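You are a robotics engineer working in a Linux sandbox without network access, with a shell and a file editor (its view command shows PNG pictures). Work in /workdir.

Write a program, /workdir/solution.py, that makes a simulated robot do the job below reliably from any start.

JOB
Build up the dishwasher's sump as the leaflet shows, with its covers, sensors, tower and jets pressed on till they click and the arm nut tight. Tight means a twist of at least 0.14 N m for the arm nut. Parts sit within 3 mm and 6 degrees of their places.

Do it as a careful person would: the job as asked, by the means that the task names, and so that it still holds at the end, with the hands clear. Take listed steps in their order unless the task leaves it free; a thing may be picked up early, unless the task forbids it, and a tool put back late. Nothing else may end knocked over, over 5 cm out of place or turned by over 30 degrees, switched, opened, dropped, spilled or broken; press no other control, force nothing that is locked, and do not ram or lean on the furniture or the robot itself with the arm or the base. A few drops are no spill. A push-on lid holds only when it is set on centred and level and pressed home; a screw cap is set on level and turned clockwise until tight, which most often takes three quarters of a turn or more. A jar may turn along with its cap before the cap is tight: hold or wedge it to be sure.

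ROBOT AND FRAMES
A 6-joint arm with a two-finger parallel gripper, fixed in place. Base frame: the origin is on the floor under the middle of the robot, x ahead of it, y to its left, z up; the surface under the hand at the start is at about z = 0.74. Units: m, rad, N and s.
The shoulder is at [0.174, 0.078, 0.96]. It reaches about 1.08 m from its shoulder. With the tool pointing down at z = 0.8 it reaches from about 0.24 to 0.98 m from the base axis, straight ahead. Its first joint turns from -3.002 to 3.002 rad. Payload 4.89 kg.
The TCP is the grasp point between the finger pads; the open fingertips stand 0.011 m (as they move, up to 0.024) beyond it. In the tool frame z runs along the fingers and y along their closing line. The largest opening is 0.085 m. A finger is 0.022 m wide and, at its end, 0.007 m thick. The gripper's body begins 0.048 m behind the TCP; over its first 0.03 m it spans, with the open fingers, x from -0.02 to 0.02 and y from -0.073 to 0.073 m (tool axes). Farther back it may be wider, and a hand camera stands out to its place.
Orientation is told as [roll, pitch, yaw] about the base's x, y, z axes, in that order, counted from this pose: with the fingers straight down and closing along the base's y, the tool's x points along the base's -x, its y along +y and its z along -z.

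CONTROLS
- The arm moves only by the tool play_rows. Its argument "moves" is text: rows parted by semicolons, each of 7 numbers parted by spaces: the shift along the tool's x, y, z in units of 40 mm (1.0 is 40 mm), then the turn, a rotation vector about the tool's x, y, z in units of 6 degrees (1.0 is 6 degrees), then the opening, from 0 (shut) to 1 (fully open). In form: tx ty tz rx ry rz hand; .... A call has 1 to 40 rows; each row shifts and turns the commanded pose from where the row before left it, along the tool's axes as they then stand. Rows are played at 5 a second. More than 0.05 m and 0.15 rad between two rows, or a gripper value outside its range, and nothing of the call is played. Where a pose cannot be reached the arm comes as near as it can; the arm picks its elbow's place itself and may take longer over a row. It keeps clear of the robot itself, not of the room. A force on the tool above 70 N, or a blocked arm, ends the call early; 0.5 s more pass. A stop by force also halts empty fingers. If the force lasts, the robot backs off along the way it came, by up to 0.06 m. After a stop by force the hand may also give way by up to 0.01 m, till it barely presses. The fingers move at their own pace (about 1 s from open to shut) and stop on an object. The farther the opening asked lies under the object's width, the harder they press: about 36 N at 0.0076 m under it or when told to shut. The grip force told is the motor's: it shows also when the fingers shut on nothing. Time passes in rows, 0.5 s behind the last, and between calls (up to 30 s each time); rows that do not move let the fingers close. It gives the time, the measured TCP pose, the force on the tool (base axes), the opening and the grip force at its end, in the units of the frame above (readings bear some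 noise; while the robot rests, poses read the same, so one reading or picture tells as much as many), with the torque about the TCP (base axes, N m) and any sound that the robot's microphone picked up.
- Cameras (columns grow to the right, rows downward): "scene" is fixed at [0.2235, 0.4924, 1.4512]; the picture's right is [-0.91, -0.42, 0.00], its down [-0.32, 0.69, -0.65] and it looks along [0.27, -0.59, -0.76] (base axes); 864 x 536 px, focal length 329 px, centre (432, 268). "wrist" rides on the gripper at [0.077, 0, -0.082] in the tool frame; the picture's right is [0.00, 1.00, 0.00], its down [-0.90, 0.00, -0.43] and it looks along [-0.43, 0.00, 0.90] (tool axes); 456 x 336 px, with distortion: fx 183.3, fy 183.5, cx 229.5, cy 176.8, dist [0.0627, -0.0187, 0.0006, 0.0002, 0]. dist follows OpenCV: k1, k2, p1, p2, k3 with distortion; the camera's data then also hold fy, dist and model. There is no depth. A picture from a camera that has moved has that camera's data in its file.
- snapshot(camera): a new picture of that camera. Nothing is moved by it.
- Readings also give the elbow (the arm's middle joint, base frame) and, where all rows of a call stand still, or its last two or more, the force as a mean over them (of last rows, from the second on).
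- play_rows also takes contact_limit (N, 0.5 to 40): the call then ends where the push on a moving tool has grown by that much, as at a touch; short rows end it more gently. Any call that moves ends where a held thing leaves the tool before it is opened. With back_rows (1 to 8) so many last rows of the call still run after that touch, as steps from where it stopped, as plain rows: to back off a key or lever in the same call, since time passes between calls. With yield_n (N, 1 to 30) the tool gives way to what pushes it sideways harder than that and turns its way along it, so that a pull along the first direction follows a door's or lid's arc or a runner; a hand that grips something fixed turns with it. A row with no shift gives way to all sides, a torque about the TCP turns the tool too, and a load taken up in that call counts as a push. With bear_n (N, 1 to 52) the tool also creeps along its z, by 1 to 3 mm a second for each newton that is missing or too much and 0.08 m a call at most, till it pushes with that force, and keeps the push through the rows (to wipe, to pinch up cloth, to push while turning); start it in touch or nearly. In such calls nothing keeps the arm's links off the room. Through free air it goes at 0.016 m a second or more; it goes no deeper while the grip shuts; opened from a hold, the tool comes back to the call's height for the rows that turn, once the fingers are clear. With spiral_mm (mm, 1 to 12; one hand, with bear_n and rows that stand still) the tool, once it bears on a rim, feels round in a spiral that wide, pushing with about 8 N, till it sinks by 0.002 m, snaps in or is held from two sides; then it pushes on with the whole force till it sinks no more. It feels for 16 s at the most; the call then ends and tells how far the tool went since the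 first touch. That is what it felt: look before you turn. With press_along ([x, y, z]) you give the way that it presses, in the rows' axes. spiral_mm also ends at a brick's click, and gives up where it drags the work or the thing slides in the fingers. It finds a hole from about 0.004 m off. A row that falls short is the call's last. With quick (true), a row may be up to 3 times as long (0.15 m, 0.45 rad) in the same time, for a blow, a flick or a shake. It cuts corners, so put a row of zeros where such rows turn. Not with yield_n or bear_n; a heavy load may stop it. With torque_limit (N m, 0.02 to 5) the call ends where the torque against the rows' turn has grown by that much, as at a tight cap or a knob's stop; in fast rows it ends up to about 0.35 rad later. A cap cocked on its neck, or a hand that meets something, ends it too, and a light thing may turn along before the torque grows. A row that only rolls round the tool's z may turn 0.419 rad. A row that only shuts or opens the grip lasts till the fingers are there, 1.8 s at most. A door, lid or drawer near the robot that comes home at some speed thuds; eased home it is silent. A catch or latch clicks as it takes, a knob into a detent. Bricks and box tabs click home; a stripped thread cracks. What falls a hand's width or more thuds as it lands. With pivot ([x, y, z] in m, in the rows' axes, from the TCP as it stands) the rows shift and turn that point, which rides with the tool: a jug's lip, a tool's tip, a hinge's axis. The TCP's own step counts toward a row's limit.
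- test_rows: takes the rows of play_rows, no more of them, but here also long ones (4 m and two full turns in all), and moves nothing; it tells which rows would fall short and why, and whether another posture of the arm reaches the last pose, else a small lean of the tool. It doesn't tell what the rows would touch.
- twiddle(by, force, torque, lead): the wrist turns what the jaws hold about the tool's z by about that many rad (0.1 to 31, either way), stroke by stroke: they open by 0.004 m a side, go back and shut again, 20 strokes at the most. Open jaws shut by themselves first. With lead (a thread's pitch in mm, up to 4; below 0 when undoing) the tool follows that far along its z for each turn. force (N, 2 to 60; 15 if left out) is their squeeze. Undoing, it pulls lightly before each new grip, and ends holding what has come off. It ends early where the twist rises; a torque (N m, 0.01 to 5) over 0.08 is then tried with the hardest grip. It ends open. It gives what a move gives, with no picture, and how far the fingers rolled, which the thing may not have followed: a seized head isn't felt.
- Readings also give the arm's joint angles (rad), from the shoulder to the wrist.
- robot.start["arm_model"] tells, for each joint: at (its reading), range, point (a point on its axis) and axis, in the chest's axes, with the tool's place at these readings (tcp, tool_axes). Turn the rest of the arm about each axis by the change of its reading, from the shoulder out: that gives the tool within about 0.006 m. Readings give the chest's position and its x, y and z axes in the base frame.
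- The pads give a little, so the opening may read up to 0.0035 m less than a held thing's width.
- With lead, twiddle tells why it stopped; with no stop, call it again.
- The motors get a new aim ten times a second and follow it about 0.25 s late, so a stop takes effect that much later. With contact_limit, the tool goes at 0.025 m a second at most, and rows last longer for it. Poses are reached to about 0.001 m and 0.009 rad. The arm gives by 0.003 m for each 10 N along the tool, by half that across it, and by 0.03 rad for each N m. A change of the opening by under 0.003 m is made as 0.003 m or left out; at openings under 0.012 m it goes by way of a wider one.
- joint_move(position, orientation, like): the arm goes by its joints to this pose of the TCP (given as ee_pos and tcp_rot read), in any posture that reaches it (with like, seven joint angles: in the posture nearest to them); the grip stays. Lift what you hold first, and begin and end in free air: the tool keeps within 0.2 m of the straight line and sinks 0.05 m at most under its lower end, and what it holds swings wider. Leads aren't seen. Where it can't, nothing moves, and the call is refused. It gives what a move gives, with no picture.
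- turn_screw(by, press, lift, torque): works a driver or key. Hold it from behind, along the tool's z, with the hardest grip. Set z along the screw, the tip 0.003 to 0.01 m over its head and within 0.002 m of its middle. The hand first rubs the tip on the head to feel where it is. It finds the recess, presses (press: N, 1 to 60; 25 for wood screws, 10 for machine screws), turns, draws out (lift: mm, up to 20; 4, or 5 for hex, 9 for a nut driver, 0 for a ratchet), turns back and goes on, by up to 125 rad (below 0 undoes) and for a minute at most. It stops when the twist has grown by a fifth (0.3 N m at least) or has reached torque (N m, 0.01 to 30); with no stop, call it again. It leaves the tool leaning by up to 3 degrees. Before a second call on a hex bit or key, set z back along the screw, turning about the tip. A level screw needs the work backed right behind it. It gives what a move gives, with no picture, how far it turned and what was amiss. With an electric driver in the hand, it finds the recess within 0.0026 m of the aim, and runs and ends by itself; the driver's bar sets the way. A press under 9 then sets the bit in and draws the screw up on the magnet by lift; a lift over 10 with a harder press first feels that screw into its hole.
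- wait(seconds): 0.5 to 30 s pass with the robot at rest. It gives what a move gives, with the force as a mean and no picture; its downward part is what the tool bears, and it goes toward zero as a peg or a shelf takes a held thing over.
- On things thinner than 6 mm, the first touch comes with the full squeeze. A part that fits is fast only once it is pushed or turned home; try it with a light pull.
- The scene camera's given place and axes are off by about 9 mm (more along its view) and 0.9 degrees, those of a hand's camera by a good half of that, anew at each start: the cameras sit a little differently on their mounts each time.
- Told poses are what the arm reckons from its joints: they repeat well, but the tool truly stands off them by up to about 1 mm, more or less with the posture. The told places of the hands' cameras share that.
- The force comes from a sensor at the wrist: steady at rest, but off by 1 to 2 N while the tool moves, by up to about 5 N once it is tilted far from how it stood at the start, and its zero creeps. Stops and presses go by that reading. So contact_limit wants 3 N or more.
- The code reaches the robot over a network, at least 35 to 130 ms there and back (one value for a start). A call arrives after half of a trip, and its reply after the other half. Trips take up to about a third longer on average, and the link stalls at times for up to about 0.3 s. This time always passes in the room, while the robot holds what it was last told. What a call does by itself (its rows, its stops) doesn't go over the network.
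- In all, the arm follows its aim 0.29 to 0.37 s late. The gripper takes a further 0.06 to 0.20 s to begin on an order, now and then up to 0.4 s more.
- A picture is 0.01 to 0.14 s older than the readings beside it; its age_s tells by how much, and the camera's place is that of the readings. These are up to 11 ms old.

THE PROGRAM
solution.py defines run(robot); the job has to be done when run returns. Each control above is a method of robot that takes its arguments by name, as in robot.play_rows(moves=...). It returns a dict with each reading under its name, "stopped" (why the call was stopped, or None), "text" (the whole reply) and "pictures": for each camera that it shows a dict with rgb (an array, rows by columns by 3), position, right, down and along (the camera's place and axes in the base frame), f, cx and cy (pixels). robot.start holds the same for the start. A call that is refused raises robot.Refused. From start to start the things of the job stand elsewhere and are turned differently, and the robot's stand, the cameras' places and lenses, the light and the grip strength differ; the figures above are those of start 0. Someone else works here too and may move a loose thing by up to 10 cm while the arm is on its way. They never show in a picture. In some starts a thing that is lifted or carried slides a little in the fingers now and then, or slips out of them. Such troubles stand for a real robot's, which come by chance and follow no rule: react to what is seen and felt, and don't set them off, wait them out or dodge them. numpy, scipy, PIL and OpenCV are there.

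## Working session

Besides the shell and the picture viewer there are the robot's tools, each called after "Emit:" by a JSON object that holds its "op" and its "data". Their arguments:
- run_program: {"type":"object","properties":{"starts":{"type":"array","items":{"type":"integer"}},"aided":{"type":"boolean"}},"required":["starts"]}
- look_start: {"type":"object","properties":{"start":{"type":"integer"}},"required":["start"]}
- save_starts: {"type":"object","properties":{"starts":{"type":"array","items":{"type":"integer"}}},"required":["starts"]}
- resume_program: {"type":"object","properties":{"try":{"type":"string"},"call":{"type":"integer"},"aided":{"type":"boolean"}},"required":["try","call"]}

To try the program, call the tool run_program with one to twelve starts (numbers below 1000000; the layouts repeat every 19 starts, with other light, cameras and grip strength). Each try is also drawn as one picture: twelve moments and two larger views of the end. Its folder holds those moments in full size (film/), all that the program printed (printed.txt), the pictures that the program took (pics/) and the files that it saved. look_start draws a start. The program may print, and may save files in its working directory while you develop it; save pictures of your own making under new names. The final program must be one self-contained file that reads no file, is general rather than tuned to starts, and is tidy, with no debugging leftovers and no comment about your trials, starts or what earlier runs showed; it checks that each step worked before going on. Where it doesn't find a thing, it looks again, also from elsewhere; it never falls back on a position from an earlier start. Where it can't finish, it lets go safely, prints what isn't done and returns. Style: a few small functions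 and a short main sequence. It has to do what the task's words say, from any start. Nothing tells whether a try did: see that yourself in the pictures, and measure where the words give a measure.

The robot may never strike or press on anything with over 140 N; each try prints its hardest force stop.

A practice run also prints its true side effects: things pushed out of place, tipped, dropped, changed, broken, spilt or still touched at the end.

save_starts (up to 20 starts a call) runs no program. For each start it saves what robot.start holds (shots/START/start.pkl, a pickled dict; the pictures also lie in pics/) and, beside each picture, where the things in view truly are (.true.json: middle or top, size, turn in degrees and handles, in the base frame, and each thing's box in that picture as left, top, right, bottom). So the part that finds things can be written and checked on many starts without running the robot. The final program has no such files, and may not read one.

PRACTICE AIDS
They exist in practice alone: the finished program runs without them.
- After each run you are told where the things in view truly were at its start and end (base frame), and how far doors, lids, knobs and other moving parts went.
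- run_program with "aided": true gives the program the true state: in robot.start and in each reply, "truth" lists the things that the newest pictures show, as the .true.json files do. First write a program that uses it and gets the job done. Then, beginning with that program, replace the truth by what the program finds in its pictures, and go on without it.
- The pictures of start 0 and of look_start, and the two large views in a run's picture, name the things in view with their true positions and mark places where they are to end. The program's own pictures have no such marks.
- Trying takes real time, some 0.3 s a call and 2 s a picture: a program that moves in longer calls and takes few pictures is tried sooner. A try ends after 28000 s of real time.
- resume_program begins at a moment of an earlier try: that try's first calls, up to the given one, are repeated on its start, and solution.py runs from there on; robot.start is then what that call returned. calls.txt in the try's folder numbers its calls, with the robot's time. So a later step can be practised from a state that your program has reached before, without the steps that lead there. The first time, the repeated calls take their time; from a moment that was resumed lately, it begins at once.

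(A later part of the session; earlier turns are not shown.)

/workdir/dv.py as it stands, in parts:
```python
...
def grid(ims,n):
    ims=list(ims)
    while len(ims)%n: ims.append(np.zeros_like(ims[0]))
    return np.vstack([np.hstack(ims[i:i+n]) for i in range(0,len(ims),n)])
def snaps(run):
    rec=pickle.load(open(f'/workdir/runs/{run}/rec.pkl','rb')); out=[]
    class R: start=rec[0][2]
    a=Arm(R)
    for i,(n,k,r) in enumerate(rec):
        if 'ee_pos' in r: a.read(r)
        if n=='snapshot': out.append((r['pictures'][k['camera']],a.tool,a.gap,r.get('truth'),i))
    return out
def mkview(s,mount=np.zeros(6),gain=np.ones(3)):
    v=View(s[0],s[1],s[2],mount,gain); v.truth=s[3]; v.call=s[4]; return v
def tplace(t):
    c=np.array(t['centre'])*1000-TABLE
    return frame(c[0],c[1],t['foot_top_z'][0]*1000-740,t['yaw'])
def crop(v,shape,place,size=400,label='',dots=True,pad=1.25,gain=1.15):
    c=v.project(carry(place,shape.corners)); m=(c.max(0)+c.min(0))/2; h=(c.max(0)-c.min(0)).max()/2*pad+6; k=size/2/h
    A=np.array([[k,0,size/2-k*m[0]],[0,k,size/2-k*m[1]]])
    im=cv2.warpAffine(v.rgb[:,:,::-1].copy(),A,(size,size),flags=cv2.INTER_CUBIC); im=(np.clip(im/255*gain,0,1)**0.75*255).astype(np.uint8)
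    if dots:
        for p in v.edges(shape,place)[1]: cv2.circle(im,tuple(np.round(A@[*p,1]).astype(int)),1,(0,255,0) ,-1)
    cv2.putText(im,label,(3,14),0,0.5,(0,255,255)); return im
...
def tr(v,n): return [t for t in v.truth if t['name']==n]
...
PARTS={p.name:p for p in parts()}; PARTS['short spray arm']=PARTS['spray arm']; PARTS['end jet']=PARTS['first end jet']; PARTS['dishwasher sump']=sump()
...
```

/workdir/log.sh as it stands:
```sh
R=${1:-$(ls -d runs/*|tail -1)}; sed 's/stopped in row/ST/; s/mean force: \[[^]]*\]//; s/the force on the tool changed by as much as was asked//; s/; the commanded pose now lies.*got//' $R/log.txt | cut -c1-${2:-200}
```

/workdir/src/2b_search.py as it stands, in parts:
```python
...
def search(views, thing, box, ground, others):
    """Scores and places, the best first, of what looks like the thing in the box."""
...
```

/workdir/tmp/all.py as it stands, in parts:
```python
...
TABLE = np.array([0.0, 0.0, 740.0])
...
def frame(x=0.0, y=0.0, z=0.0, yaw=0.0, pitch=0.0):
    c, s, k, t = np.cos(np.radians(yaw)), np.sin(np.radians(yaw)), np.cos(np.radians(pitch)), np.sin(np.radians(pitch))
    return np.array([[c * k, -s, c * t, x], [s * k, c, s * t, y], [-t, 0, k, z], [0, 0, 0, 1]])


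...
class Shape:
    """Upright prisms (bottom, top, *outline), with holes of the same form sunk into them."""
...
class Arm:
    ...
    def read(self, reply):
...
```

```bash
cd /workdir && python - <<'E'
import pickle
rec=pickle.load(open('runs/013_start3/rec.pkl','rb'))
for i in list(range(280,342,2))+[341,342]:
    r=rec[i][2]
    t={x['name']:x for x in r.get('truth') or []}
    print(i,rec[i][0],list(r.get('pictures',{}).keys()),[(n,[round(v*1000-740,1) for v in t[n]['foot_top_z']],t[n]['yaw']) for n in ('arm nut','short spray arm','spray tower','dishwasher sump') if n in t])
print(rec[284][2]['text'])
print(rec[312][2]['text'])
E
tail -5 runs/013_start3/calls.txt | cut -c1-200
```

```text
280 play_rows [] [('short spray arm', [95.0, 117.0], -86.0), ('dishwasher sump', [0.0, 55.0], -86.0)]
282 play_rows [] [('short spray arm', [95.0, 117.0], -86.0), ('dishwasher sump', [0.0, 55.0], -86.0)]
284 play_rows [] [('short spray arm', [95.0, 117.0], -105.0), ('dishwasher sump', [0.0, 55.0], -86.0)]
286 play_rows [] [('short spray arm', [95.0, 117.0], -105.0), ('dishwasher sump', [0.0, 55.0], -86.0)]
288 play_rows [] [('short spray arm', [95.0, 117.0], -142.0), ('dishwasher sump', [0.0, 55.0], -86.0)]
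290 play_rows [] [('short spray arm', [95.0, 117.0], -142.0), ('dishwasher sump', [0.0, 55.0], -86.0)]
292 play_rows [] [('short spray arm', [95.0, 118.0], 68.0), ('dishwasher sump', [0.0, 55.0], -86.0)]
294 play_rows [] [('short spray arm', [95.0, 117.0], 68.0), ('dishwasher sump', [0.0, 55.0], -86.0)]
296 play_rows [] [('short spray arm', [95.0, 117.0], -71.0), ('dishwasher sump', [0.0, 55.0], -86.0)]
298 play_rows [] [('short spray arm', [95.0, 117.0], -71.0), ('dishwasher sump', [0.0, 55.0], -86.0)]
300 play_rows [] [('short spray arm', [95.0, 117.0], 166.0), ('dishwasher sump', [0.0, 55.0], -86.0)]
302 play_rows [] [('short spray arm', [95.0, 117.0], 166.0), ('dishwasher sump', [0.0, 55.0], -86.0)]
304 play_rows [] [('short spray arm', [95.0, 118.0], 9.0), ('dishwasher sump', [0.0, 55.0], -86.0)]
306 play_rows [] [('short spray arm', [95.0, 117.0], 9.0), ('dishwasher sump', [0.0, 55.0], -86.0)]
308 play_rows [] [('short spray arm', [95.0, 117.0], -146.0), ('dishwasher sump', [0.0, 55.0], -86.0)]
310 play_rows [] [('short spray arm', [95.0, 117.0], -147.0), ('dishwasher sump', [0.0, 55.0], -86.0)]
312 play_rows [] [('short spray arm', [95.0, 117.0], -88.0), ('dishwasher sump', [0.0, 55.0], -86.0)]
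314 play_rows [] [('short spray arm', [95.0, 117.0], -88.0), ('dishwasher sump', [0.0, 55.0], -86.0)]
316 play_rows [] [('short spray arm', [95.0, 117.0], -29.0), ('dishwasher sump', [0.0, 55.0], -86.0)]
318 play_rows [] [('short spray arm', [95.0, 117.0], -29.0), ('dishwasher sump', [0.0, 55.0], -86.0)]
320 play_rows [] [('short spray arm', [95.0, 117.0], 31.0), ('dishwasher sump', [0.0, 55.0], -86.0)]
322 play_rows [] [('short spray arm', [95.0, 117.0], 31.0), ('dishwasher sump', [0.0, 55.0], -86.0)]
324 play_rows [] [('short spray arm', [95.0, 117.0], 90.0), ('dishwasher sump', [0.0, 55.0], -86.0)]
326 play_rows [] [('short spray arm', [95.0, 117.0], 90.0), ('dishwasher sump', [0.0, 55.0], -86.0)]
328 play_rows [] [('short spray arm', [95.0, 117.0], 149.0), ('dishwasher sump', [0.0, 55.0], -86.0)]
330 play_rows [] [('short spray arm', [95.0, 117.0], 149.0), ('dishwasher sump', [0.0, 55.0], -86.0)]
332 play_rows [] [('short spray arm', [95.0, 117.0], -151.0), ('dishwasher sump', [0.0, 55.0], -86.0)]
334 play_rows [] [('short spray arm', [95.0, 117.0], -151.0), ('dishwasher sump', [0.0, 55.0], -86.0)]
336 play_rows [] [('short spray arm', [95.0, 118.0], -92.0), ('dishwasher sump', [0.0, 55.0], -86.0)]
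338 play_rows [] [('short spray arm', [95.0, 117.0], -92.0), ('dishwasher sump', [0.0, 55.0], -86.0)]
340 play_rows [] [('short spray arm', [95.0, 118.0], -32.0), ('dishwasher sump', [0.0, 55.0], -86.0)]
341 play_rows [] [('short spray arm', [102.0, 150.0], -36.0), ('dishwasher sump', [0.0, 55.0], -86.0)]
342 play_rows [] [('short spray arm', [60.0, 85.0], -36.0), ('dishwasher sump', [0.0, 55.0], -86.0)]
clock: 516.3
ee_pos: [0.6972, 0.2412, 0.887]
tcp_rot: [-0.002, 0.0, -2.538]
force: [-0.3, -0.2, 2.8]
wrist_torque: [0.02, 0.03, 0.05]
finger_gap: 0.0296
gripper_force: 47.5
joint angles: [0.164, 0.56, 0.0, 1.52, 2.079, 1.569, 2.702]
elbow: [0.2821, 0.0441, 1.32]
joints allow a turn about the tool's z of: [0.349, -5.76]
chest position: [-0.0002, -0.0001, 0.96]
chest axes: [[1.0, 0.0, 0.0001], [0.0, 1.0, 0.0], [-0.0001, 0.0, 1.0]]
clock: 584.4
ee_pos: [0.6973, 0.2413, 0.8777]
tcp_rot: [0.002, -0.002, -2.538]
force: [0.0, -0.1, -0.6]
wrist_torque: [-0.03, 0.04, 0.03]
finger_gap: 0.0296
gripper_force: 48.3
joint angles: [0.164, 0.571, 0.0, 1.527, 2.098, 1.573, 2.702]
elbow: [0.2862, 0.045, 1.3171]
joints allow a turn about the tool's z of: [0.349, -5.76]
chest position: [-0.0001, -0.0001, 0.96]
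chest axes: [[1.0, 0.0, 0.0], [0.0, 1.0, 0.0], [0.0, 0.0, 1.0]]
339 646.9 s play_rows
340 650.2 s play_rows
341 653.0 s play_rows
342 655.3 s play_rows
343 657.2 s play_rows
```

View /workdir/runs/013_start3/film.png

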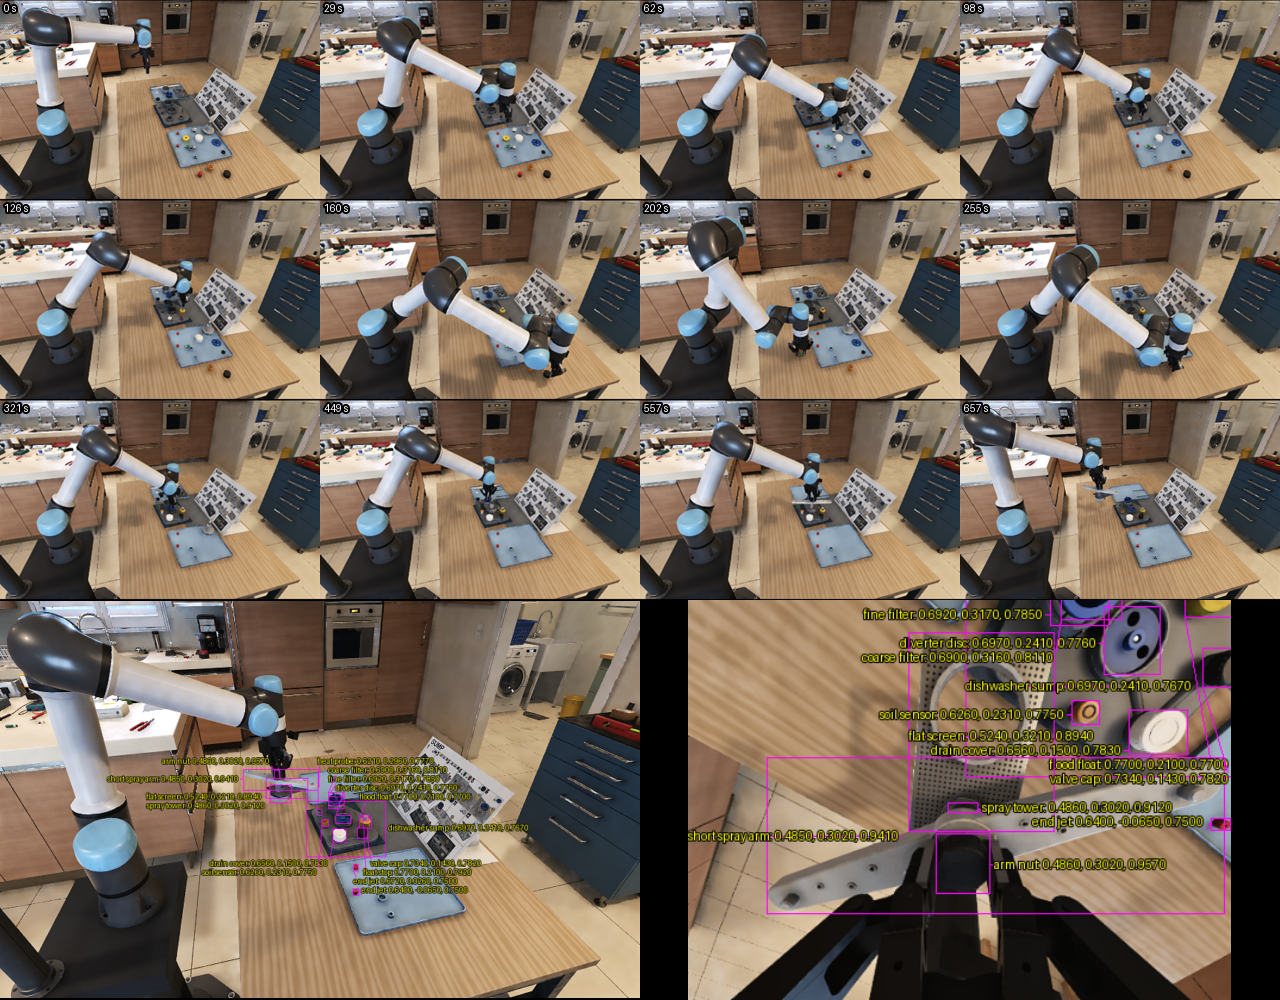

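```bash
cd /workdir && ./log.sh runs/013_start3 200 | sed -n '/grip spray tower/,/close fine filter/p' | sed 's/stops so far.*N//' | head -60;  ./log.sh runs/013_start0 200 | sed -n '/grip spray tower/,/close fine filter/p' | sed 's/stops so far.*N//' | head -60; python - <<'E'
import pickle
for s in (3,0):
  rec=pickle.load(open(f'runs/013_start{s}/rec.pkl','rb'))
  last={}
  for i,(n,k,r) in enumerate(rec):
    t={x['name']:x for x in r.get('truth') or []}
    for n in ('spray tower','diverter disc','diverter gear','arm bearing','flat screen','heat probe','soil sensor'):
        if n in t:
            v=([round(v*1000-740,1) for v in t[n]['foot_top_z']],t[n]['yaw'])
            if last.get(n)!=v and v[0][0]>15 and v[0][0]<100: print(s,i,n,v,t[n]['centre'][:2])
            last[n]=v
E
```

```text
  grip spray tower [865.6   1.8  59.6   0.    0. ] 38 True [697. 241.  88.   4.   0.] [ 0.   0.  55.6]
   #191 t332 w1350 play n1  p(865.4 1.4 130.2) y0 l0 F[0.2, 0.0, -0.1] T0.010 g38.0/0 
   #192 t336 w1359 play n19 {'contact_limit': 6} p(865.9 2.4 58.7) y0 l-0 F[0.3, 0.1, 0.6] T0.020 g38.0/0 
   #193 t338 w1364 play n1  p(865.9 2.3 58.9) y0 l-0 F[-0.2, -0.2, 1.1] T0.020 g25.5/48 
   #194 t341 w1374 play n12  p(698.5 242.3 126.5) y4 l0 F[0.2, -0.4, -0.6] T-0.010 g25.5/48 
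   #195 snapshot
  hold spray tower 0.0 0.0 [ 1.2 -0.  -0.9] 0.6 0.0
  sump 0.56 [-0.1  0. ] 0.07
   #196 t342 w1379 play n3  p(697.2 241.3 104.2) y4 l0 F[0.1, 0.0, 0.2] T0.010 g25.5/48 
   #197 t344 w1388 play n6 {'contact_limit': 5.0} p(698.2 241.1 88.4) y4 l-0 F[0.8, 0.0, 0.1] T0.010 g25.5/48 ST 6: ; the commanded pose now lies on the ro
  lowered spray tower 1.5
   #198 t346 w1397 play n3  p(698.5 241.2 88.2) y4 l-0 F[-1.0, 0.2, 10.4] T0.000 g25.5/48 
   #199 t347 w1405 play n3  p(698.7 241.2 88.1) y4 l-0 F[-0.8, -0.7, 21.0] T0.010 g25.5/47 
   #200 t348 w1412 play n3  p(698.8 241.3 88.2) y4 l-0 F[-2.1, 1.0, 24.6] T0.010 g25.5/48 
   #201 t350 w1419 play n2  p(698.4 241.0 88.4) y4 l-0 F[0.8, 1.4, 6.8] T0.030 g25.5/48 
   #202 t351 w1425 play n2  p(697.9 241.1 88.4) y4 l-0 F[2.5, 0.4, 2.4] T0.020 g25.5/48 
   #203 t352 w1430 play n1  p(697.8 241.1 87.1) y4 l0 F[-0.1, 0.0, -0.2] T0.020 g32.8/0 
   #204 t354 w1435 play n7  p(697.8 241.0 156.9) y4 l0 F[0.1, 0.1, -0.7] T-0.010 g32.8/0 
   #205 t355 w1437 play n2  p(696.6 241.3 155.9) y4 l-0 F[0.2, 0.0, -0.5] T0.000 g0.0/32 
   #206 t357 w1444 play n5 {'contact_limit': 5.0} p(697.2 240.9 145.7) y4 l0 F[-0.2, -0.2, 0.5] T0.010 g0.0/39 ST 5: ; the commanded pose now lies on the ro
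   #207 t358 w1452 play n3  p(697.6 241.0 145.5) y4 l0 F[-1.3, -0.7, 10.3] T0.020 g0.0/38 
   #208 t359 w1460 play n3  p(698.0 241.3 145.4) y4 l-0 F[-2.2, -0.9, 20.5] T0.010 g0.0/38 
   #209 t361 w1469 play n3  p(699.0 241.2 145.1) y4 l-0 F[-2.0, -0.4, 29.6] T0.030 g0.0/38 
   #210 t362 w1478 play n3  p(697.2 241.3 144.4) y4 l-0 F[-9.7, -2.2, 40.0] T0.020 g0.0/37 heard: snap
   #211 t363 w1485 play n2  p(697.3 241.3 144.5) y4 l0 F[-1.5, -0.9, 9.0] T0.020 g0.0/38 
  pushed spray tower 0.5 True
   #212 t365 w1490 play n3  p(697.1 241.4 154.4) y4 l0 F[-0.1, 0.3, -0.6] T0.000 g0.0/38 
   #213 snapshot
  seated spray tower 0.47 [-0.  -0.1  0. ] 0.0
   #214 t369 w1500 play n17  p(734.5 535.1 84.7) y-0 l-0 F[0.4, 0.3, 0.8] T0.020 g70.7/0 
   #215 snapshot
  close fine filter 0.57 [734.6 535.5   4. ] -0.0 0 shift [0.4 0.4 0. ]
  grip spray tower [815.2 -47.5  59.6  60.    0. ] 38 True [647. 183.  88.  63.   0.] [-0.   0.  55.6]
   #206 t396 w1668 play n1  p(814.7 -47.9 129.9) y60 l0 F[-0.5, -0.7, 0.5] T0.020 g38.5/0 
   #207 t401 w1679 play n19 {'contact_limit': 6} p(815.3 -47.3 60.8) y60 l0 F[-0.9, -0.4, 0.5] T0.030 g38.5/0 
   #208 t402 w1685 play n1  p(815.3 -47.4 60.9) y60 l-0 F[-0.8, -0.7, 0.5] T0.030 g25.2/36 
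   #209 t406 w1695 play n12  p(646.2 182.3 127.2) y63 l0 F[0.2, -1.0, 0.4] T0.030 g25.2/36 
   #210 snapshot
  hold spray tower 0.4 0.42 [-0.1 -0.   0. ] 0.6 0.0
  sump 0.56 [-0.1  0.2] 0.01
   #211 t407 w1701 play n3  p(646.6 183.6 105.6) y63 l-0 F[-0.7, -0.7, 0.3] T0.020 g25.2/36 
   #212 t409 w1711 play n6 {'contact_limit': 5.0} p(647.9 182.9 90.3) y63 l-0 F[-0.9, -0.2, 0.9] T0.020 g25.2/36  | ST 6: ; the commanded pose now lies on the ro
  lowered spray tower 1.4
   #213 t410 w1720 play n3  p(648.1 182.9 90.1) y63 l-0 F[-3.0, -0.5, 11.7] T0.020 g25.2/36 
   #214 t412 w1731 play n3  p(647.6 182.7 89.0) y63 l-0 F[-6.9, -1.3, 22.1] T0.020 g25.2/36 heard: snap | 
   #215 t413 w1739 play n2  p(647.6 182.7 89.0) y63 l-0 F[-0.6, -0.4, 3.1] T0.010 g25.2/36 
   #216 t414 w1744 play n1  p(647.7 182.9 87.9) y63 l0 F[-0.1, -0.6, 0.1] T0.030 g32.9/0 
   #217 t416 w1749 play n7  p(647.6 183.0 156.2) y63 l-0 F[-0.4, -0.5, -0.7] T0.000 g32.9/0 
   #218 snapshot
  seated spray tower 0.52 [0.1 0.2 0. ] 0.0
   #219 t420 w1758 play n15  p(668.6 481.5 84.6) y60 l0 F[-0.2, -0.5, 0.1] T0.030 g70.7/0 
   #220 snapshot
  close fine filter 0.57 [670.3 481.5   4. ] -0.0 0 shift [ 0.1 -0.1  0. ]
3 119 heat probe ([40.0, 58.0], 88.0) [0.533, -0.102]
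3 132 heat probe ([64.0, 97.0], 165.0) [0.606, 0.296]
3 134 heat probe ([72.0, 101.0], 168.0) [0.622, 0.295]
3 135 heat probe ([37.0, 65.0], 168.0) [0.621, 0.295]
3 136 heat probe ([26.0, 54.0], 168.0) [0.622, 0.296]
3 137 heat probe ([23.0, 51.0], 170.0) [0.621, 0.296]
3 146 soil sensor ([66.0, 94.0], -13.0) [0.624, 0.231]
3 148 soil sensor ([37.0, 64.0], -13.0) [0.626, 0.23]
3 149 soil sensor ([22.0, 49.0], -13.0) [0.625, 0.231]
3 161 soil sensor ([21.0, 48.0], -13.0) [0.626, 0.231]
3 172 diverter gear ([46.0, 55.0], -86.0) [0.698, 0.241]
3 173 diverter gear ([20.0, 29.0], -86.0) [0.697, 0.241]
3 184 diverter disc ([46.0, 61.0], -85.0) [0.697, 0.24]
3 185 diverter disc ([29.0, 43.0], -86.0) [0.697, 0.241]
3 233 flat screen ([85.0, 100.0], -86.0) [0.694, 0.283]
3 234 flat screen ([55.0, 71.0], -85.0) [0.695, 0.286]
3 236 flat screen ([55.0, 70.0], -86.0) [0.694, 0.285]
3 259 arm bearing ([89.0, 95.0], 95.0) [0.698, 0.24]
3 283 arm bearing ([89.0, 95.0], 97.0) [0.698, 0.241]
3 284 arm bearing ([89.0, 95.0], 80.0) [0.698, 0.241]
3 288 arm bearing ([89.0, 95.0], 41.0) [0.697, 0.24]
3 288 flat screen ([55.0, 70.0], -87.0) [0.695, 0.284]
3 291 arm bearing ([89.0, 95.0], 42.0) [0.697, 0.241]
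3 292 arm bearing ([89.0, 95.0], -108.0) [0.697, 0.241]
3 296 arm bearing ([89.0, 95.0], 112.0) [0.698, 0.241]
3 300 arm bearing ([89.0, 95.0], -12.0) [0.697, 0.241]
3 304 arm bearing ([89.0, 95.0], -171.0) [0.697, 0.242]
3 308 arm bearing ([89.0, 95.0], 34.0) [0.698, 0.241]
3 312 arm bearing ([89.0, 95.0], 95.0) [0.698, 0.241]
3 316 arm bearing ([89.0, 95.0], 155.0) [0.697, 0.242]
3 320 arm bearing ([89.0, 95.0], -144.0) [0.696, 0.241]
3 324 arm bearing ([89.0, 95.0], -84.0) [0.697, 0.241]
3 328 arm bearing ([89.0, 95.0], -24.0) [0.697, 0.241]
3 332 arm bearing ([89.0, 95.0], 37.0) [0.698, 0.24]
3 336 arm bearing ([89.0, 95.0], 98.0) [0.698, 0.241]
3 340 arm bearing ([89.0, 95.0], 159.0) [0.698, 0.242]
3 341 flat screen ([77.0, 97.0], -154.0) [0.527, 0.323]
3 342 arm bearing ([56.0, 62.0], 151.0) [0.488, 0.304]
3 342 flat screen ([19.0, 39.0], -154.0) [0.525, 0.322]
0 137 heat probe ([98.0, 130.0], 70.0) [0.554, 0.248]
0 139 heat probe ([73.0, 101.0], 72.0) [0.572, 0.238]
0 140 heat probe ([35.0, 64.0], 73.0) [0.573, 0.238]
0 141 heat probe ([27.0, 56.0], 73.0) [0.573, 0.238]
0 142 heat probe ([25.0, 56.0], 77.0) [0.571, 0.24]
0 144 heat probe ([25.0, 55.0], 78.0) [0.572, 0.24]
0 145 heat probe ([25.0, 55.0], 80.0) [0.572, 0.24]
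0 147 heat probe ([22.0, 52.0], 79.0) [0.572, 0.24]
0 163 soil sensor ([62.0, 102.0], -56.0) [0.572, 0.163]
0 165 soil sensor ([73.0, 100.0], -61.0) [0.576, 0.173]
0 166 soil sensor ([37.0, 65.0], -60.0) [0.575, 0.174]
0 167 soil sensor ([22.0, 49.0], -61.0) [0.576, 0.173]
0 170 heat probe ([22.0, 52.0], 80.0) [0.572, 0.239]
0 170 soil sensor ([23.0, 50.0], -61.0) [0.576, 0.173]
0 171 soil sensor ([22.0, 49.0], -61.0) [0.576, 0.173]
0 176 soil sensor ([21.0, 48.0], -61.0) [0.576, 0.174]
0 187 diverter gear ([46.0, 55.0], 16.0) [0.647, 0.183]
0 188 diverter gear ([20.0, 29.0], 16.0) [0.648, 0.181]
0 199 diverter disc ([46.0, 60.0], -87.0) [0.647, 0.182]
0 200 diverter disc ([29.0, 43.0], -88.0) [0.647, 0.182]
0 209 spray tower ([70.0, 159.0], -87.0) [0.646, 0.181]
0 211 spray tower ([49.0, 137.0], -87.0) [0.647, 0.183]
0 212 spray tower ([33.0, 122.0], -87.0) [0.648, 0.182]
0 214 spray tower ([32.0, 121.0], -87.0) [0.648, 0.182]
0 237 flat screen ([55.0, 69.0], -87.0) [0.646, 0.225]
0 238 flat screen ([55.0, 68.0], -87.0) [0.646, 0.225]
0 262 arm bearing ([88.0, 94.0], 97.0) [0.648, 0.183]
```

```bash
cd /workdir && ./log.sh runs/013_start3 300 | sed -n '/grip flat screen/,/close coarse filter/p' | sed 's/stops so far.*N//' | head -60; grep -h -o "heard[^|]*" runs/013_start*/log.txt | sort | uniq -c; python - <<'E'
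import pickle
rec=pickle.load(open(f'runs/013_start3/rec.pkl','rb'))
print(rec[234][2]['text'])
for i,(n,k,r) in enumerate(rec):
    t={x['name']:x for x in r.get('truth') or []}
    if 'spray tower' in t and i>190: print(i,t['spray tower'])
E
ls runs/012_start0; 
```

```text
  grip flat screen [851.1 519.9  31.7  45.  -10. ] 80 True [689. 313.  75.  49. -10.] [ 21.6 -24.1  16.2]
   #227 t392 w1577 play n7 {'contact_limit': 6} p(851.5 519.4 32.0) y45 l-10 F[0.3, -0.6, -0.1] T0.050 g80.1/0 
   #228 t394 w1585 play n1  p(851.4 519.5 33.6) y45 l-10 F[-0.5, -0.4, 4.1] T0.060 g66.0/48 
   #229 t397 w1600 play n13  p(688.9 312.6 163.4) y49 l0 F[0.4, 0.6, -0.9] T0.010 g66.0/48 
   #230 snapshot
  hold flat screen 0.29 0.32 [ 0.5 -0.  -1.3] 10.7 -0.3
  sump 0.64 [-0.2  0.2] 0.1
   #231 t399 w1610 play n5  p(688.1 313.2 164.5) y49 l-10 F[0.3, -0.2, -0.6] T0.020 g66.0/48 
   #232 t400 w1617 play n3  p(688.8 312.8 146.8) y49 l-10 F[0.2, -0.1, -0.7] T0.040 g66.0/48 
   #233 t404 w1639 play n20 {'contact_limit': 5.0} p(687.7 312.5 107.4) y49 l-10 F[0.2, 0.2, -1.0] T0.020 g66.0/48 ST 14: ; the commanded pose now lies on the r
  lowered flat screen 30.8
   #234 t425 w1859 play n3 {'bear_n': 10, 'spiral_mm': 3, 'press_along': [0.1750927769143182, 0.0049227391806925605, 0.9845396315595382]} p(688.7 315.0 76.7) y49 l-9 F[-8.0, -8.4, 8.3] T-0.400 g66.3/48 the tool went since the first touch: [0.0007, 0.0026, 0.0002] | heard: pop
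   #235 t426 w1871 play n2  p(688.9 315.3 76.9) y49 l-9 F[-6.7, -8.1, 4.7] T-0.490 g66.3/48 
   #236 t428 w1884 play n1  p(688.7 315.1 76.9) y49 l-9 F[0.1, -0.2, 0.1] T0.020 g74.4/0 
   #237 t430 w1888 play n4  p(690.7 318.0 106.5) y50 l-10 F[0.3, -0.1, -0.8] T0.020 g74.4/0 
   #238 snapshot
  seated flat screen 0.37 [-1.4  0.3  0. ] 0.1
   #239 t434 w1900 play n15  p(744.8 463.0 85.6) y90 l0 F[-0.3, -0.5, 0.4] T0.030 g45.2/0 
   #240 snapshot
  close coarse filter 0.78 [744.7 463.5   4. ] 90.4 0 shift [0.1 0.5 0. ]
      1 heard: pop
      8 heard: snap
      7 heard: snap 
clock: 425.2
ee_pos: [0.6887, 0.315, 0.8167]
tcp_rot: [-0.01, -0.157, 0.859]
force: [-8.0, -8.4, 8.3]
mean force: [0.47, 0.23, 5.27]
wrist_torque: [-0.07, 0.12, -0.4]
finger_gap: 0.0663
gripper_force: 48.1
joint angles: [0.244, 0.653, 0.0, 1.63, 2.416, 1.489, -0.607]
elbow: [0.3091, 0.0689, 1.298]
joints allow a turn about the tool's z of: [3.665, -2.443]
the tool went since the first touch: [0.0007, 0.0026, 0.0002]
chest position: [-0.0004, -0.0003, 0.96]
chest axes: [[1.0, 0.0, 0.0004], [0.0, 1.0, 0.0003], [-0.0004, -0.0003, 1.0]]
heard: pop
calls.txt
film
film.png
log.txt
pics
printed.txt
rec.pkl
solution.py
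```

```bash
cd /workdir && grep -v '^   #' runs/013_start10/log.txt | sed 's/np.float64//g' | sed -n '22,$p' | cut -c1-170
```

```text
  close flood float 0.0 [612.6 101.1   4. ] -0.0 0 shift [-10.5  10.    0. ]
  identify flood float [((0.74), [686.0, 89.0, 4.0], 0)]
  close flood float 0.77 [686.2  89.2   4. ] -0.0 0 shift [0.5 0.1 0. ]
  grip flood float [686.2  89.2  31.4 -15.    0. ] 53 True [739. 294.  47. -15.   0.] [-0.   0.  27.4]
  hold flood float 0.63 0.72 [-3.5 -0.   3. ] 0.4 0.0
  sump 0.51 [-0.1 -0.1] 0.09
  lowered flood float -0.2
  seated flood float 0.68 [-0.2  0.4  0. ] 0.0
  close drain rotor 0.65 [729.1 122.4   4. ] 0.2 0 shift [0.2 0.3 0. ]
  grip drain rotor [7.291e+02 1.224e+02 4.810e+01 2.000e-01 0.000e+00] 39 True [621. 242.  64.   0.   0.] [ 0.   0.  44.1]
  hold drain rotor 0.28 0.3 [-0.8  0.   0.6] 0.2 0.2
  sump 0.59 [-0.2 -0.1] -0.1
  lowered drain rotor -0.1
  seated drain rotor 0.52 [-0.2  0.2  0. ] 0.3
  close check valve 0.74 [ 704.  -179.8    0. ] -0.0 0 shift [-0.2  0.   0. ]
  grip check valve [ 704.  -179.8   44.4    0.     0. ] 30 True [699. 230.  64.   0.   0.] [ 0.   0.  44.4]
  hold check valve 0.35 0.62 [-3.8 -0.   3.8] 2.2 0.0
  sump 0.55 [ 0.1 -0.1] -0.05
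  lowered check valve -0.0
  seated check valve 0.51 [-0.1  0.4  0. ] 0.0
  close float stop 0.43 [734.6 -88.8   4. ] -0.0 0 shift [ 0.5 -0.   0. ]
  grip float stop [734.6 -88.8  37.1   0.    0. ] 30 True [739. 294.  78.  -0.   0.] [ 0.   0.  33.1]
  hold float stop 0.0 0.15 [-7.5  0.  -5.7] 1.4 0.0
  sump 0.54 [0.2 0.4] 0.03
  lowered float stop 1.5
  seated float stop 0.52 [-0.3  0.3  0. ] 0.0
  close drain cover 0.74 [712.7  39.1   4. ] -0.0 0 shift [-0.   0.5  0. ]
  grip drain cover [712.7  39.1  30.5   0.    0. ] 58 True [621. 242.  58.   0.   0.] [ 0.   0.  26.5]
  hold drain cover 0.43 0.47 [-0.5  0.  -0. ] 2.5 0.0
  sump 0.6 [-0.1 -0.4] -0.06
  lowered drain cover 1.3
  seated drain cover 0.59 [-0.4  0.6  0. ] 0.0
  close valve cap 0.52 [ 628.1 -188.8    0. ] -0.0 0 shift [0.2 0.8 0. ]
  grip valve cap [ 628.1 -188.8   28.1    0.     0. ] 45 True [699. 230.  60.  -0.   0.] [ 0.   0.  28.1]
  hold valve cap 0.57 0.68 [-1.8  0.   1.7] 1.1 0.0
  sump 0.54 [0.1 0.5] 0.03
  lowered valve cap 1.2
  seated valve cap 0.63 [0.1 0.4 0. ] 0.0
  close heat probe 0.57 [ 640.3 -115.2    7. ] -137.1 90 shift [ 0.  -0.5  0. ]
  grip heat probe [ 614.  -139.5   22.4 -137.1   60. ] 27 True [ 608.  401.   57. -135.  -30.] [ 4.6  0.  38.7]
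  hold heat probe 0.31 0.54 [-0.9  0.  -0.4] 27.0 0.0
  sump 0.56 [-0.2  0. ] 0.1
  lowered heat probe 9.0
  lowered heat probe 5.5
  lowered heat probe 5.3
heat probe: it does not go down into its place
  close heat probe 0.7 [469.2 451.1   0. ] -134.0 0 shift [ 0.5  0.9 -0. ]
  grip heat probe [ 469.2  451.1   38.1 -120.     0. ] 27 True [ 597.  390.   59. -121.    0.] [ 0.  -0.  38.1]
  hold heat probe 0.26 0.38 [-5.  -0.   5.1] 2.0 0.0
  sump 0.54 [0.3 0.1] -0.02
  lowered heat probe 9.4
  lowered heat probe 6.9
  lowered heat probe 6.0
heat probe: it does not go down into its place
  close heat probe 0.65 [468.6 448.9   0. ] -135.1 0 shift [-0.2 -1.3  0. ]
  grip heat probe [ 468.6  448.9   38.1 -120.     0. ] 27 True [ 597.  390.   59. -120.    0.] [ 0.   0.  38.1]
  hold heat probe 0.25 0.45 [-4.2  0.   4.8] 1.7 0.0
  sump 0.53 [0.3 0.1] -0.03
  lowered heat probe 8.9
  lowered heat probe 6.8
  lowered heat probe 6.2
heat probe: it does not go down into its place
  close heat probe 0.66 [468.6 449.8   0. ] -135.1 0 shift [-0.2 -0.4  0. ]
  grip heat probe [ 468.6  449.8   38.1 -120.     0. ] 27 True [ 597.  390.   59. -120.    0.] [-0.   0.  38.1]
  hold heat probe 0.25 0.43 [-4.8 -0.   4.8] 1.8 0.0
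  sump 0.53 [-0.2 -0.2] 0.03
  lowered heat probe 9.2
  lowered heat probe 6.6
  lowered heat probe 6.2
heat probe: it does not go down into its place
  close heat probe 0.67 [468.2 450.    0. ] -135.0 0 shift [-0.5 -0.1  0. ]
  grip heat probe [ 468.2  450.    38.1 -120.     0. ] 27 True [ 597.  390.   59. -120.    0.] [ 0.   0.  38.1]
  hold heat probe 0.22 0.39 [-5.  -0.   4.7] 1.7 0.0
  sump 0.53 [-0.1  0. ] -0.02
  lowered heat probe 8.4
  lowered heat probe 6.7
  lowered heat probe 6.2
heat probe: it does not go down into its place
  close heat probe 0.69 [469.3 452.1   0. ] -134.5 0 shift [ 0.6  1.9 -0. ]
  grip heat probe [ 469.3  452.1   38.1 -120.     0. ] 27 True [ 597.  390.   59. -120.    0.] [ 0.   0.  38.1]
  hold heat probe 0.27 0.44 [-4.9 -0.   5. ] 0.6 0.0
  sump 0.54 [ 0.1 -0.1] 0.04
  lowered heat probe 8.3
  lowered heat probe 6.4
  lowered heat probe 5.8
heat probe: it does not go down into its place
  close heat probe 0.7 [469.9 452.2   0. ] -134.7 0 shift [1.2 2.1 0. ]
  grip heat probe [ 469.9  452.2   38.1 -120.     0. ] 27 True [ 597.  390.   59. -120.    0.] [ 0.   0.  38.1]
  hold heat probe 0.26 0.39 [-4.3  0.   4.9] 1.6 0.0
  sump 0.53 [0.1 0.2] -0.04
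  lowered heat probe 7.5
  lowered heat probe 6.2
  lowered heat probe 6.1
heat probe: it does not go down into its place
Stopped: the heat probe could not be fitted. Not fitted: heat probe, soil sensor, diverter gear, diverter disc, spray tower, fine filter, flat screen, coarse filter, arm 
```

```bash
cd /workdir && ./log.sh runs/013_start10 260 | sed -n '/close heat probe 0.7 \[469.2/,/does not go down/p' | sed 's/stops so far.*N//; s/press_along[^]]*]//' | head -30; ./log.sh runs/013_start3 260 | sed -n '/grip heat probe \[ 553/,/seated heat/p' | sed 's/stops so far.*N//; s/press_along[^]]*]//' | head -30; python - <<'E'
import pickle
rec=pickle.load(open(f'runs/013_start10/rec.pkl','rb'))
last=None
for i,(n,k,r) in enumerate(rec):
    t={x['name']:x for x in r.get('truth') or []}
    if 'heat probe' in t and 95<i<140 and t['heat probe']!=last:
        last=t['heat probe']; print(i,{k:v for k,v in last.items() if k not in('name','box')})
print(t.get('dishwasher sump'))
E
```

```text
  close heat probe 0.7 [469.2 451.1   0. ] -134.0 0 shift [ 0.5  0.9 -0. ]
  grip heat probe [ 469.2  451.1   38.1 -120.     0. ] 27 True [ 597.  390.   59. -121.    0.] [ 0.  -0.  38.1]
   #131 t259 w1137 play n1  p(468.5 450.4 67.0) y-120 l-0 F[-1.1, -0.3, 0.3] T0.010 g26.8/0 
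   #132 t261 w1144 play n8 {'contact_limit': 6} p(469.9 451.1 38.4) y-120 l0 F[-0.9, -0.5, 0.3] T0.020 g26.8/0 
   #133 t262 w1149 play n1  p(469.9 451.1 38.4) y-120 l0 F[-1.1, -0.5, 0.5] T0.030 g14.1/44 
   #134 t265 w1159 play n9  p(597.1 390.4 104.9) y-121 l-0 F[-0.6, -0.7, 0.3] T0.000 g14.1/44 
   #135 snapshot
  hold heat probe 0.26 0.38 [-5.  -0.   5.1] 2.0 0.0
  sump 0.54 [0.3 0.1] -0.02
   #136 t267 w1168 play n4  p(596.7 390.4 75.9) y-121 l0 F[-0.8, -0.8, 0.0] T0.010 g14.1/45 
   #137 t269 w1177 play n6 {'contact_limit': 5.0} p(597.9 391.0 68.8) y-121 l0 F[-0.7, -0.8, -0.1] T0.010 g14.1/45 ST 5: ; the commanded pose now lies on the ro
  lowered heat probe 9.4
   #138 t276 w1221 play n3 {'bear_n': 10, 'spiral_mm': 3, '} p(597.3 392.3 66.3) y-121 l-0 F[0.8, 1.3, -1.1] T0.010 g14.1/44 the tool went since the first touch: [-0.0004, 0.0012,
   #139 t278 w1229 play n4 {'contact_limit': 5.0} p(597.7 391.8 66.3) y-121 l0 F[-0.8, -0.4, 0.8] T0.010 g14.1/45 ST 3: ; the commanded pose now lies on the ro
  lowered heat probe 6.9
   #140 t285 w1270 play n3 {'bear_n': 10, 'spiral_mm': 3, '} p(597.9 391.8 65.4) y-121 l-1 F[1.2, 0.6, 0.3] T0.000 g14.1/45 the tool went since the first touch: [-0.0001, -0.0001,
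   #141 t286 w1276 play n3 {'contact_limit': 5.0} p(597.8 391.3 65.4) y-121 l-0 F[0.2, -0.1, 0.2] T0.000 g14.1/45 ST 3: ; the commanded pose now lies on the ro
  lowered heat probe 6.0
   #142 t293 w1318 play n3 {'bear_n': 10, 'spiral_mm': 3, '} p(598.2 392.6 64.9) y-121 l-1 F[1.9, 2.0, -1.1] T0.000 g14.1/45 the tool went since the first touch: [0.0003, 0.0014, -
heat probe: it does not go down into its place
  grip heat probe [ 553.  -100.9   23.4   -1.4   55. ] 27 True [605. 295.  55.   4. -35.] [ 6.2 -0.  37.5]
   #129 t222 w889 play n1  p(553.4 -100.9 47.8) y-1 l55 F[-1.4, 0.3, -1.4] T-0.060 g27.6/0 
   #130 t224 w896 play n7 {'contact_limit': 6} p(552.6 -101.5 23.7) y-1 l55 F[-1.2, 0.0, -1.1] T-0.100 g27.6/0 
   #131 t225 w901 play n1  p(552.7 -101.6 23.8) y-1 l55 F[-1.0, -0.1, -0.8] T-0.090 g14.0/48 
   #132 t229 w919 play n15  p(603.7 295.9 106.0) y4 l0 F[0.1, -0.7, 0.0] T-0.010 g14.0/48 
   #133 snapshot
  hold heat probe 0.3 0.43 [-1.4  0.  -0.5] 35.2 0.0
  sump 0.56 [ 0.4 -0.3] 0.09
   #134 t232 w931 play n8  p(605.1 294.1 106.3) y4 l-35 F[0.4, -0.3, -0.3] T0.090 g14.0/48 
   #135 t233 w941 play n4  p(604.6 294.6 71.0) y4 l-35 F[0.6, -0.2, 0.1] T0.070 g14.0/48 
   #136 t235 w954 play n6 {'contact_limit': 5.0} p(605.1 295.2 59.8) y5 l-35 F[0.2, -0.1, -4.2] T0.140 g14.0/48 ST 6: ; the commanded pose now lies on the ro
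  lowered heat probe 4.8
   #137 t242 w1007 play n3 {'bear_n': 10, 'spiral_mm': 3, '} p(605.0 294.9 56.9) y6 l-35 F[-1.2, -0.4, -0.9] T0.040 g14.0/48 the tool went since the first touch: [0.0, 0.0, -0.0026] | 
   #138 t243 w1015 play n1  p(605.0 294.9 56.9) y6 l-35 F[0.4, 0.0, 0.0] T0.080 g20.8/0 
   #139 t245 w1020 play n4  p(605.1 294.6 90.6) y6 l-35 F[-0.2, -0.4, -0.4] T0.080 g20.8/0 
   #140 snapshot
  seated heat probe 0.57 [-0.9  1.8  0. ] 0.0
96 {'centre': [0.63, -0.125, 0.747], 'size': [0.014, 0.014, 0.028], 'yaw': 41.0, 'tilt': 90, 'foot_top_z': [0.74, 0.754]}
113 {'centre': [0.63, -0.125, 0.747], 'size': [0.014, 0.014, 0.028], 'yaw': -48.0, 'tilt': 90, 'foot_top_z': [0.74, 0.754]}
114 {'centre': [0.606, 0.399, 0.822], 'size': [0.014, 0.014, 0.028], 'yaw': 44.0, 'tilt': 30, 'foot_top_z': [0.806, 0.837]}
116 {'centre': [0.599, 0.39, 0.826], 'size': [0.014, 0.014, 0.028], 'yaw': 45.0, 'tilt': 1, 'foot_top_z': [0.811, 0.84]}
117 {'centre': [0.598, 0.39, 0.791], 'size': [0.014, 0.014, 0.028], 'yaw': 44.0, 'tilt': 1, 'foot_top_z': [0.777, 0.805]}
118 {'centre': [0.597, 0.39, 0.784], 'size': [0.014, 0.014, 0.028], 'yaw': 44.0, 'tilt': 2, 'foot_top_z': [0.77, 0.798]}
119 {'centre': [0.598, 0.389, 0.781], 'size': [0.014, 0.014, 0.028], 'yaw': 43.0, 'tilt': 4, 'foot_top_z': [0.767, 0.796]}
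121 {'centre': [0.597, 0.39, 0.781], 'size': [0.014, 0.014, 0.028], 'yaw': 40.0, 'tilt': 2, 'foot_top_z': [0.767, 0.796]}
122 {'centre': [0.598, 0.39, 0.781], 'size': [0.014, 0.014, 0.028], 'yaw': 41.0, 'tilt': 2, 'foot_top_z': [0.767, 0.795]}
123 {'centre': [0.598, 0.389, 0.781], 'size': [0.014, 0.014, 0.028], 'yaw': 41.0, 'tilt': 3, 'foot_top_z': [0.767, 0.795]}
124 {'centre': [0.47, 0.45, 0.822], 'size': [0.014, 0.014, 0.028], 'yaw': 41.0, 'tilt': 2, 'foot_top_z': [0.808, 0.837]}
125 {'centre': [0.469, 0.45, 0.767], 'size': [0.014, 0.014, 0.028], 'yaw': 41.0, 'tilt': 2, 'foot_top_z': [0.753, 0.781]}
126 {'centre': [0.47, 0.45, 0.754], 'size': [0.014, 0.014, 0.028], 'yaw': 41.0, 'tilt': 2, 'foot_top_z': [0.74, 0.768]}
127 {'centre': [0.47, 0.45, 0.754], 'size': [0.014, 0.014, 0.028], 'yaw': 41.0, 'tilt': 0, 'foot_top_z': [0.74, 0.768]}
133 {'centre': [0.47, 0.45, 0.754], 'size': [0.014, 0.014, 0.028], 'yaw': 40.0, 'tilt': 0, 'foot_top_z': [0.74, 0.768]}
134 {'centre': [0.597, 0.389, 0.82], 'size': [0.014, 0.014, 0.028], 'yaw': 39.0, 'tilt': 0, 'foot_top_z': [0.806, 0.835]}
135 {'centre': [0.597, 0.389, 0.82], 'size': [0.014, 0.014, 0.028], 'yaw': 39.0, 'tilt': 0, 'foot_top_z': [0.806, 0.834]}
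136 {'centre': [0.597, 0.39, 0.791], 'size': [0.014, 0.014, 0.028], 'yaw': 39.0, 'tilt': 0, 'foot_top_z': [0.777, 0.805]}
137 {'centre': [0.598, 0.39, 0.784], 'size': [0.014, 0.014, 0.028], 'yaw': 39.0, 'tilt': 0, 'foot_top_z': [0.77, 0.798]}
138 {'centre': [0.598, 0.391, 0.782], 'size': [0.014, 0.014, 0.028], 'yaw': 44.0, 'tilt': 3, 'foot_top_z': [0.768, 0.797]}
139 {'centre': [0.598, 0.391, 0.782], 'size': [0.014, 0.014, 0.028], 'yaw': 44.0, 'tilt': 2, 'foot_top_z': [0.768, 0.796]}
{'name': 'dishwasher sump', 'centre': [0.67, 0.33, 0.767], 'size': [0.27, 0.205, 0.055], 'yaw': -90.0, 'tilt': 0, 'foot_top_z': [0.74, 0.795]}
```

```bash
cd /workdir && grep calibrated runs/013_start*/log.txt | cut -c1-120; sed -n '/#137 t242/p' runs/013_start3/log.txt; cat > tmp/v1.py <<'E'
exec(open('dv.py').read())
S=snaps('013_start10')
import re
m=np.array([float(x) for x in re.search(r'calibrated \[([^]]*)\]',open('runs/013_start10/log.txt').read()).group(1).split()])
P=PARTS['heat probe']
ims=[]
for s in S:
    if s[4] in (109,110,111,112,115,130,135):
        v=mkview(s,m); t=tr(v,'heat probe')
        if t:
            pl=tplace(t[0])
            if t[0]['tilt']>20: pl=frame(*(np.array(t[0]['centre'])*1000-TABLE))@frame(z=-14)
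            ims.append(crop(v,P.shape,pl,400,str(s[4]),dots=False,pad=1.6))
        if s[4] in (115,135):
            sp=frame(670,330,0,-90)@frame(-60,-72,20)
            ims.append(crop(v,Shape([(0,12,7.8)]),sp,400,'sock',dots=False,pad=1.6))
S=snaps('013_start3')
m=np.array([float(x) for x in re.search(r'calibrated \[([^]]*)\]',open('runs/013_start3/log.txt').read()).group(1).split()])
for s in S:
    if s[4] in (140,147):
        v=mkview(s,m); t=tr(v,'heat probe')
        if t: ims.append(crop(v,P.shape,tplace(t[0]),400,str(s[4]),dots=False,pad=1.6))
cv2.imwrite('tmp/a.png',grid(ims,4))
E
python tmp/v1.py
```

```text
runs/013_start0/log.txt:  calibrated [-3.08  1.96  4.24  0.06 -0.51 -0.1 ] [647.4 182.5] -87.2 [np.float64(0.56), np.flo
runs/013_start10/log.txt:  calibrated [ 3.43  3.25 -0.02 -0.17 -0.08  0.17] [669.2 330.2] -90.0 [np.float64(0.54), np.fl
runs/013_start3/log.txt:  calibrated [ 4.15  0.3  -6.39  0.45 -0.32 -0.13] [697.1 241.2] -86.0 [np.float64(0.54), np.flo
   #137 t242 w1007 play n3 {'bear_n': 10, 'spiral_mm': 3, 'press_along': [0.5704059418337221, 0.007392166567919346, 0.8213296642604697]} p(605.0 294.9 56.9) y6 l-35 F[-1.2, -0.4, -0.9] T0.040 g14.0/48 the tool went since the first touch: [0.0, 0.0, -0.0026] | heard: snap | stopped in row 3: it sank and bears again, or is held from two sides; the commanded pose is now the measured o
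```

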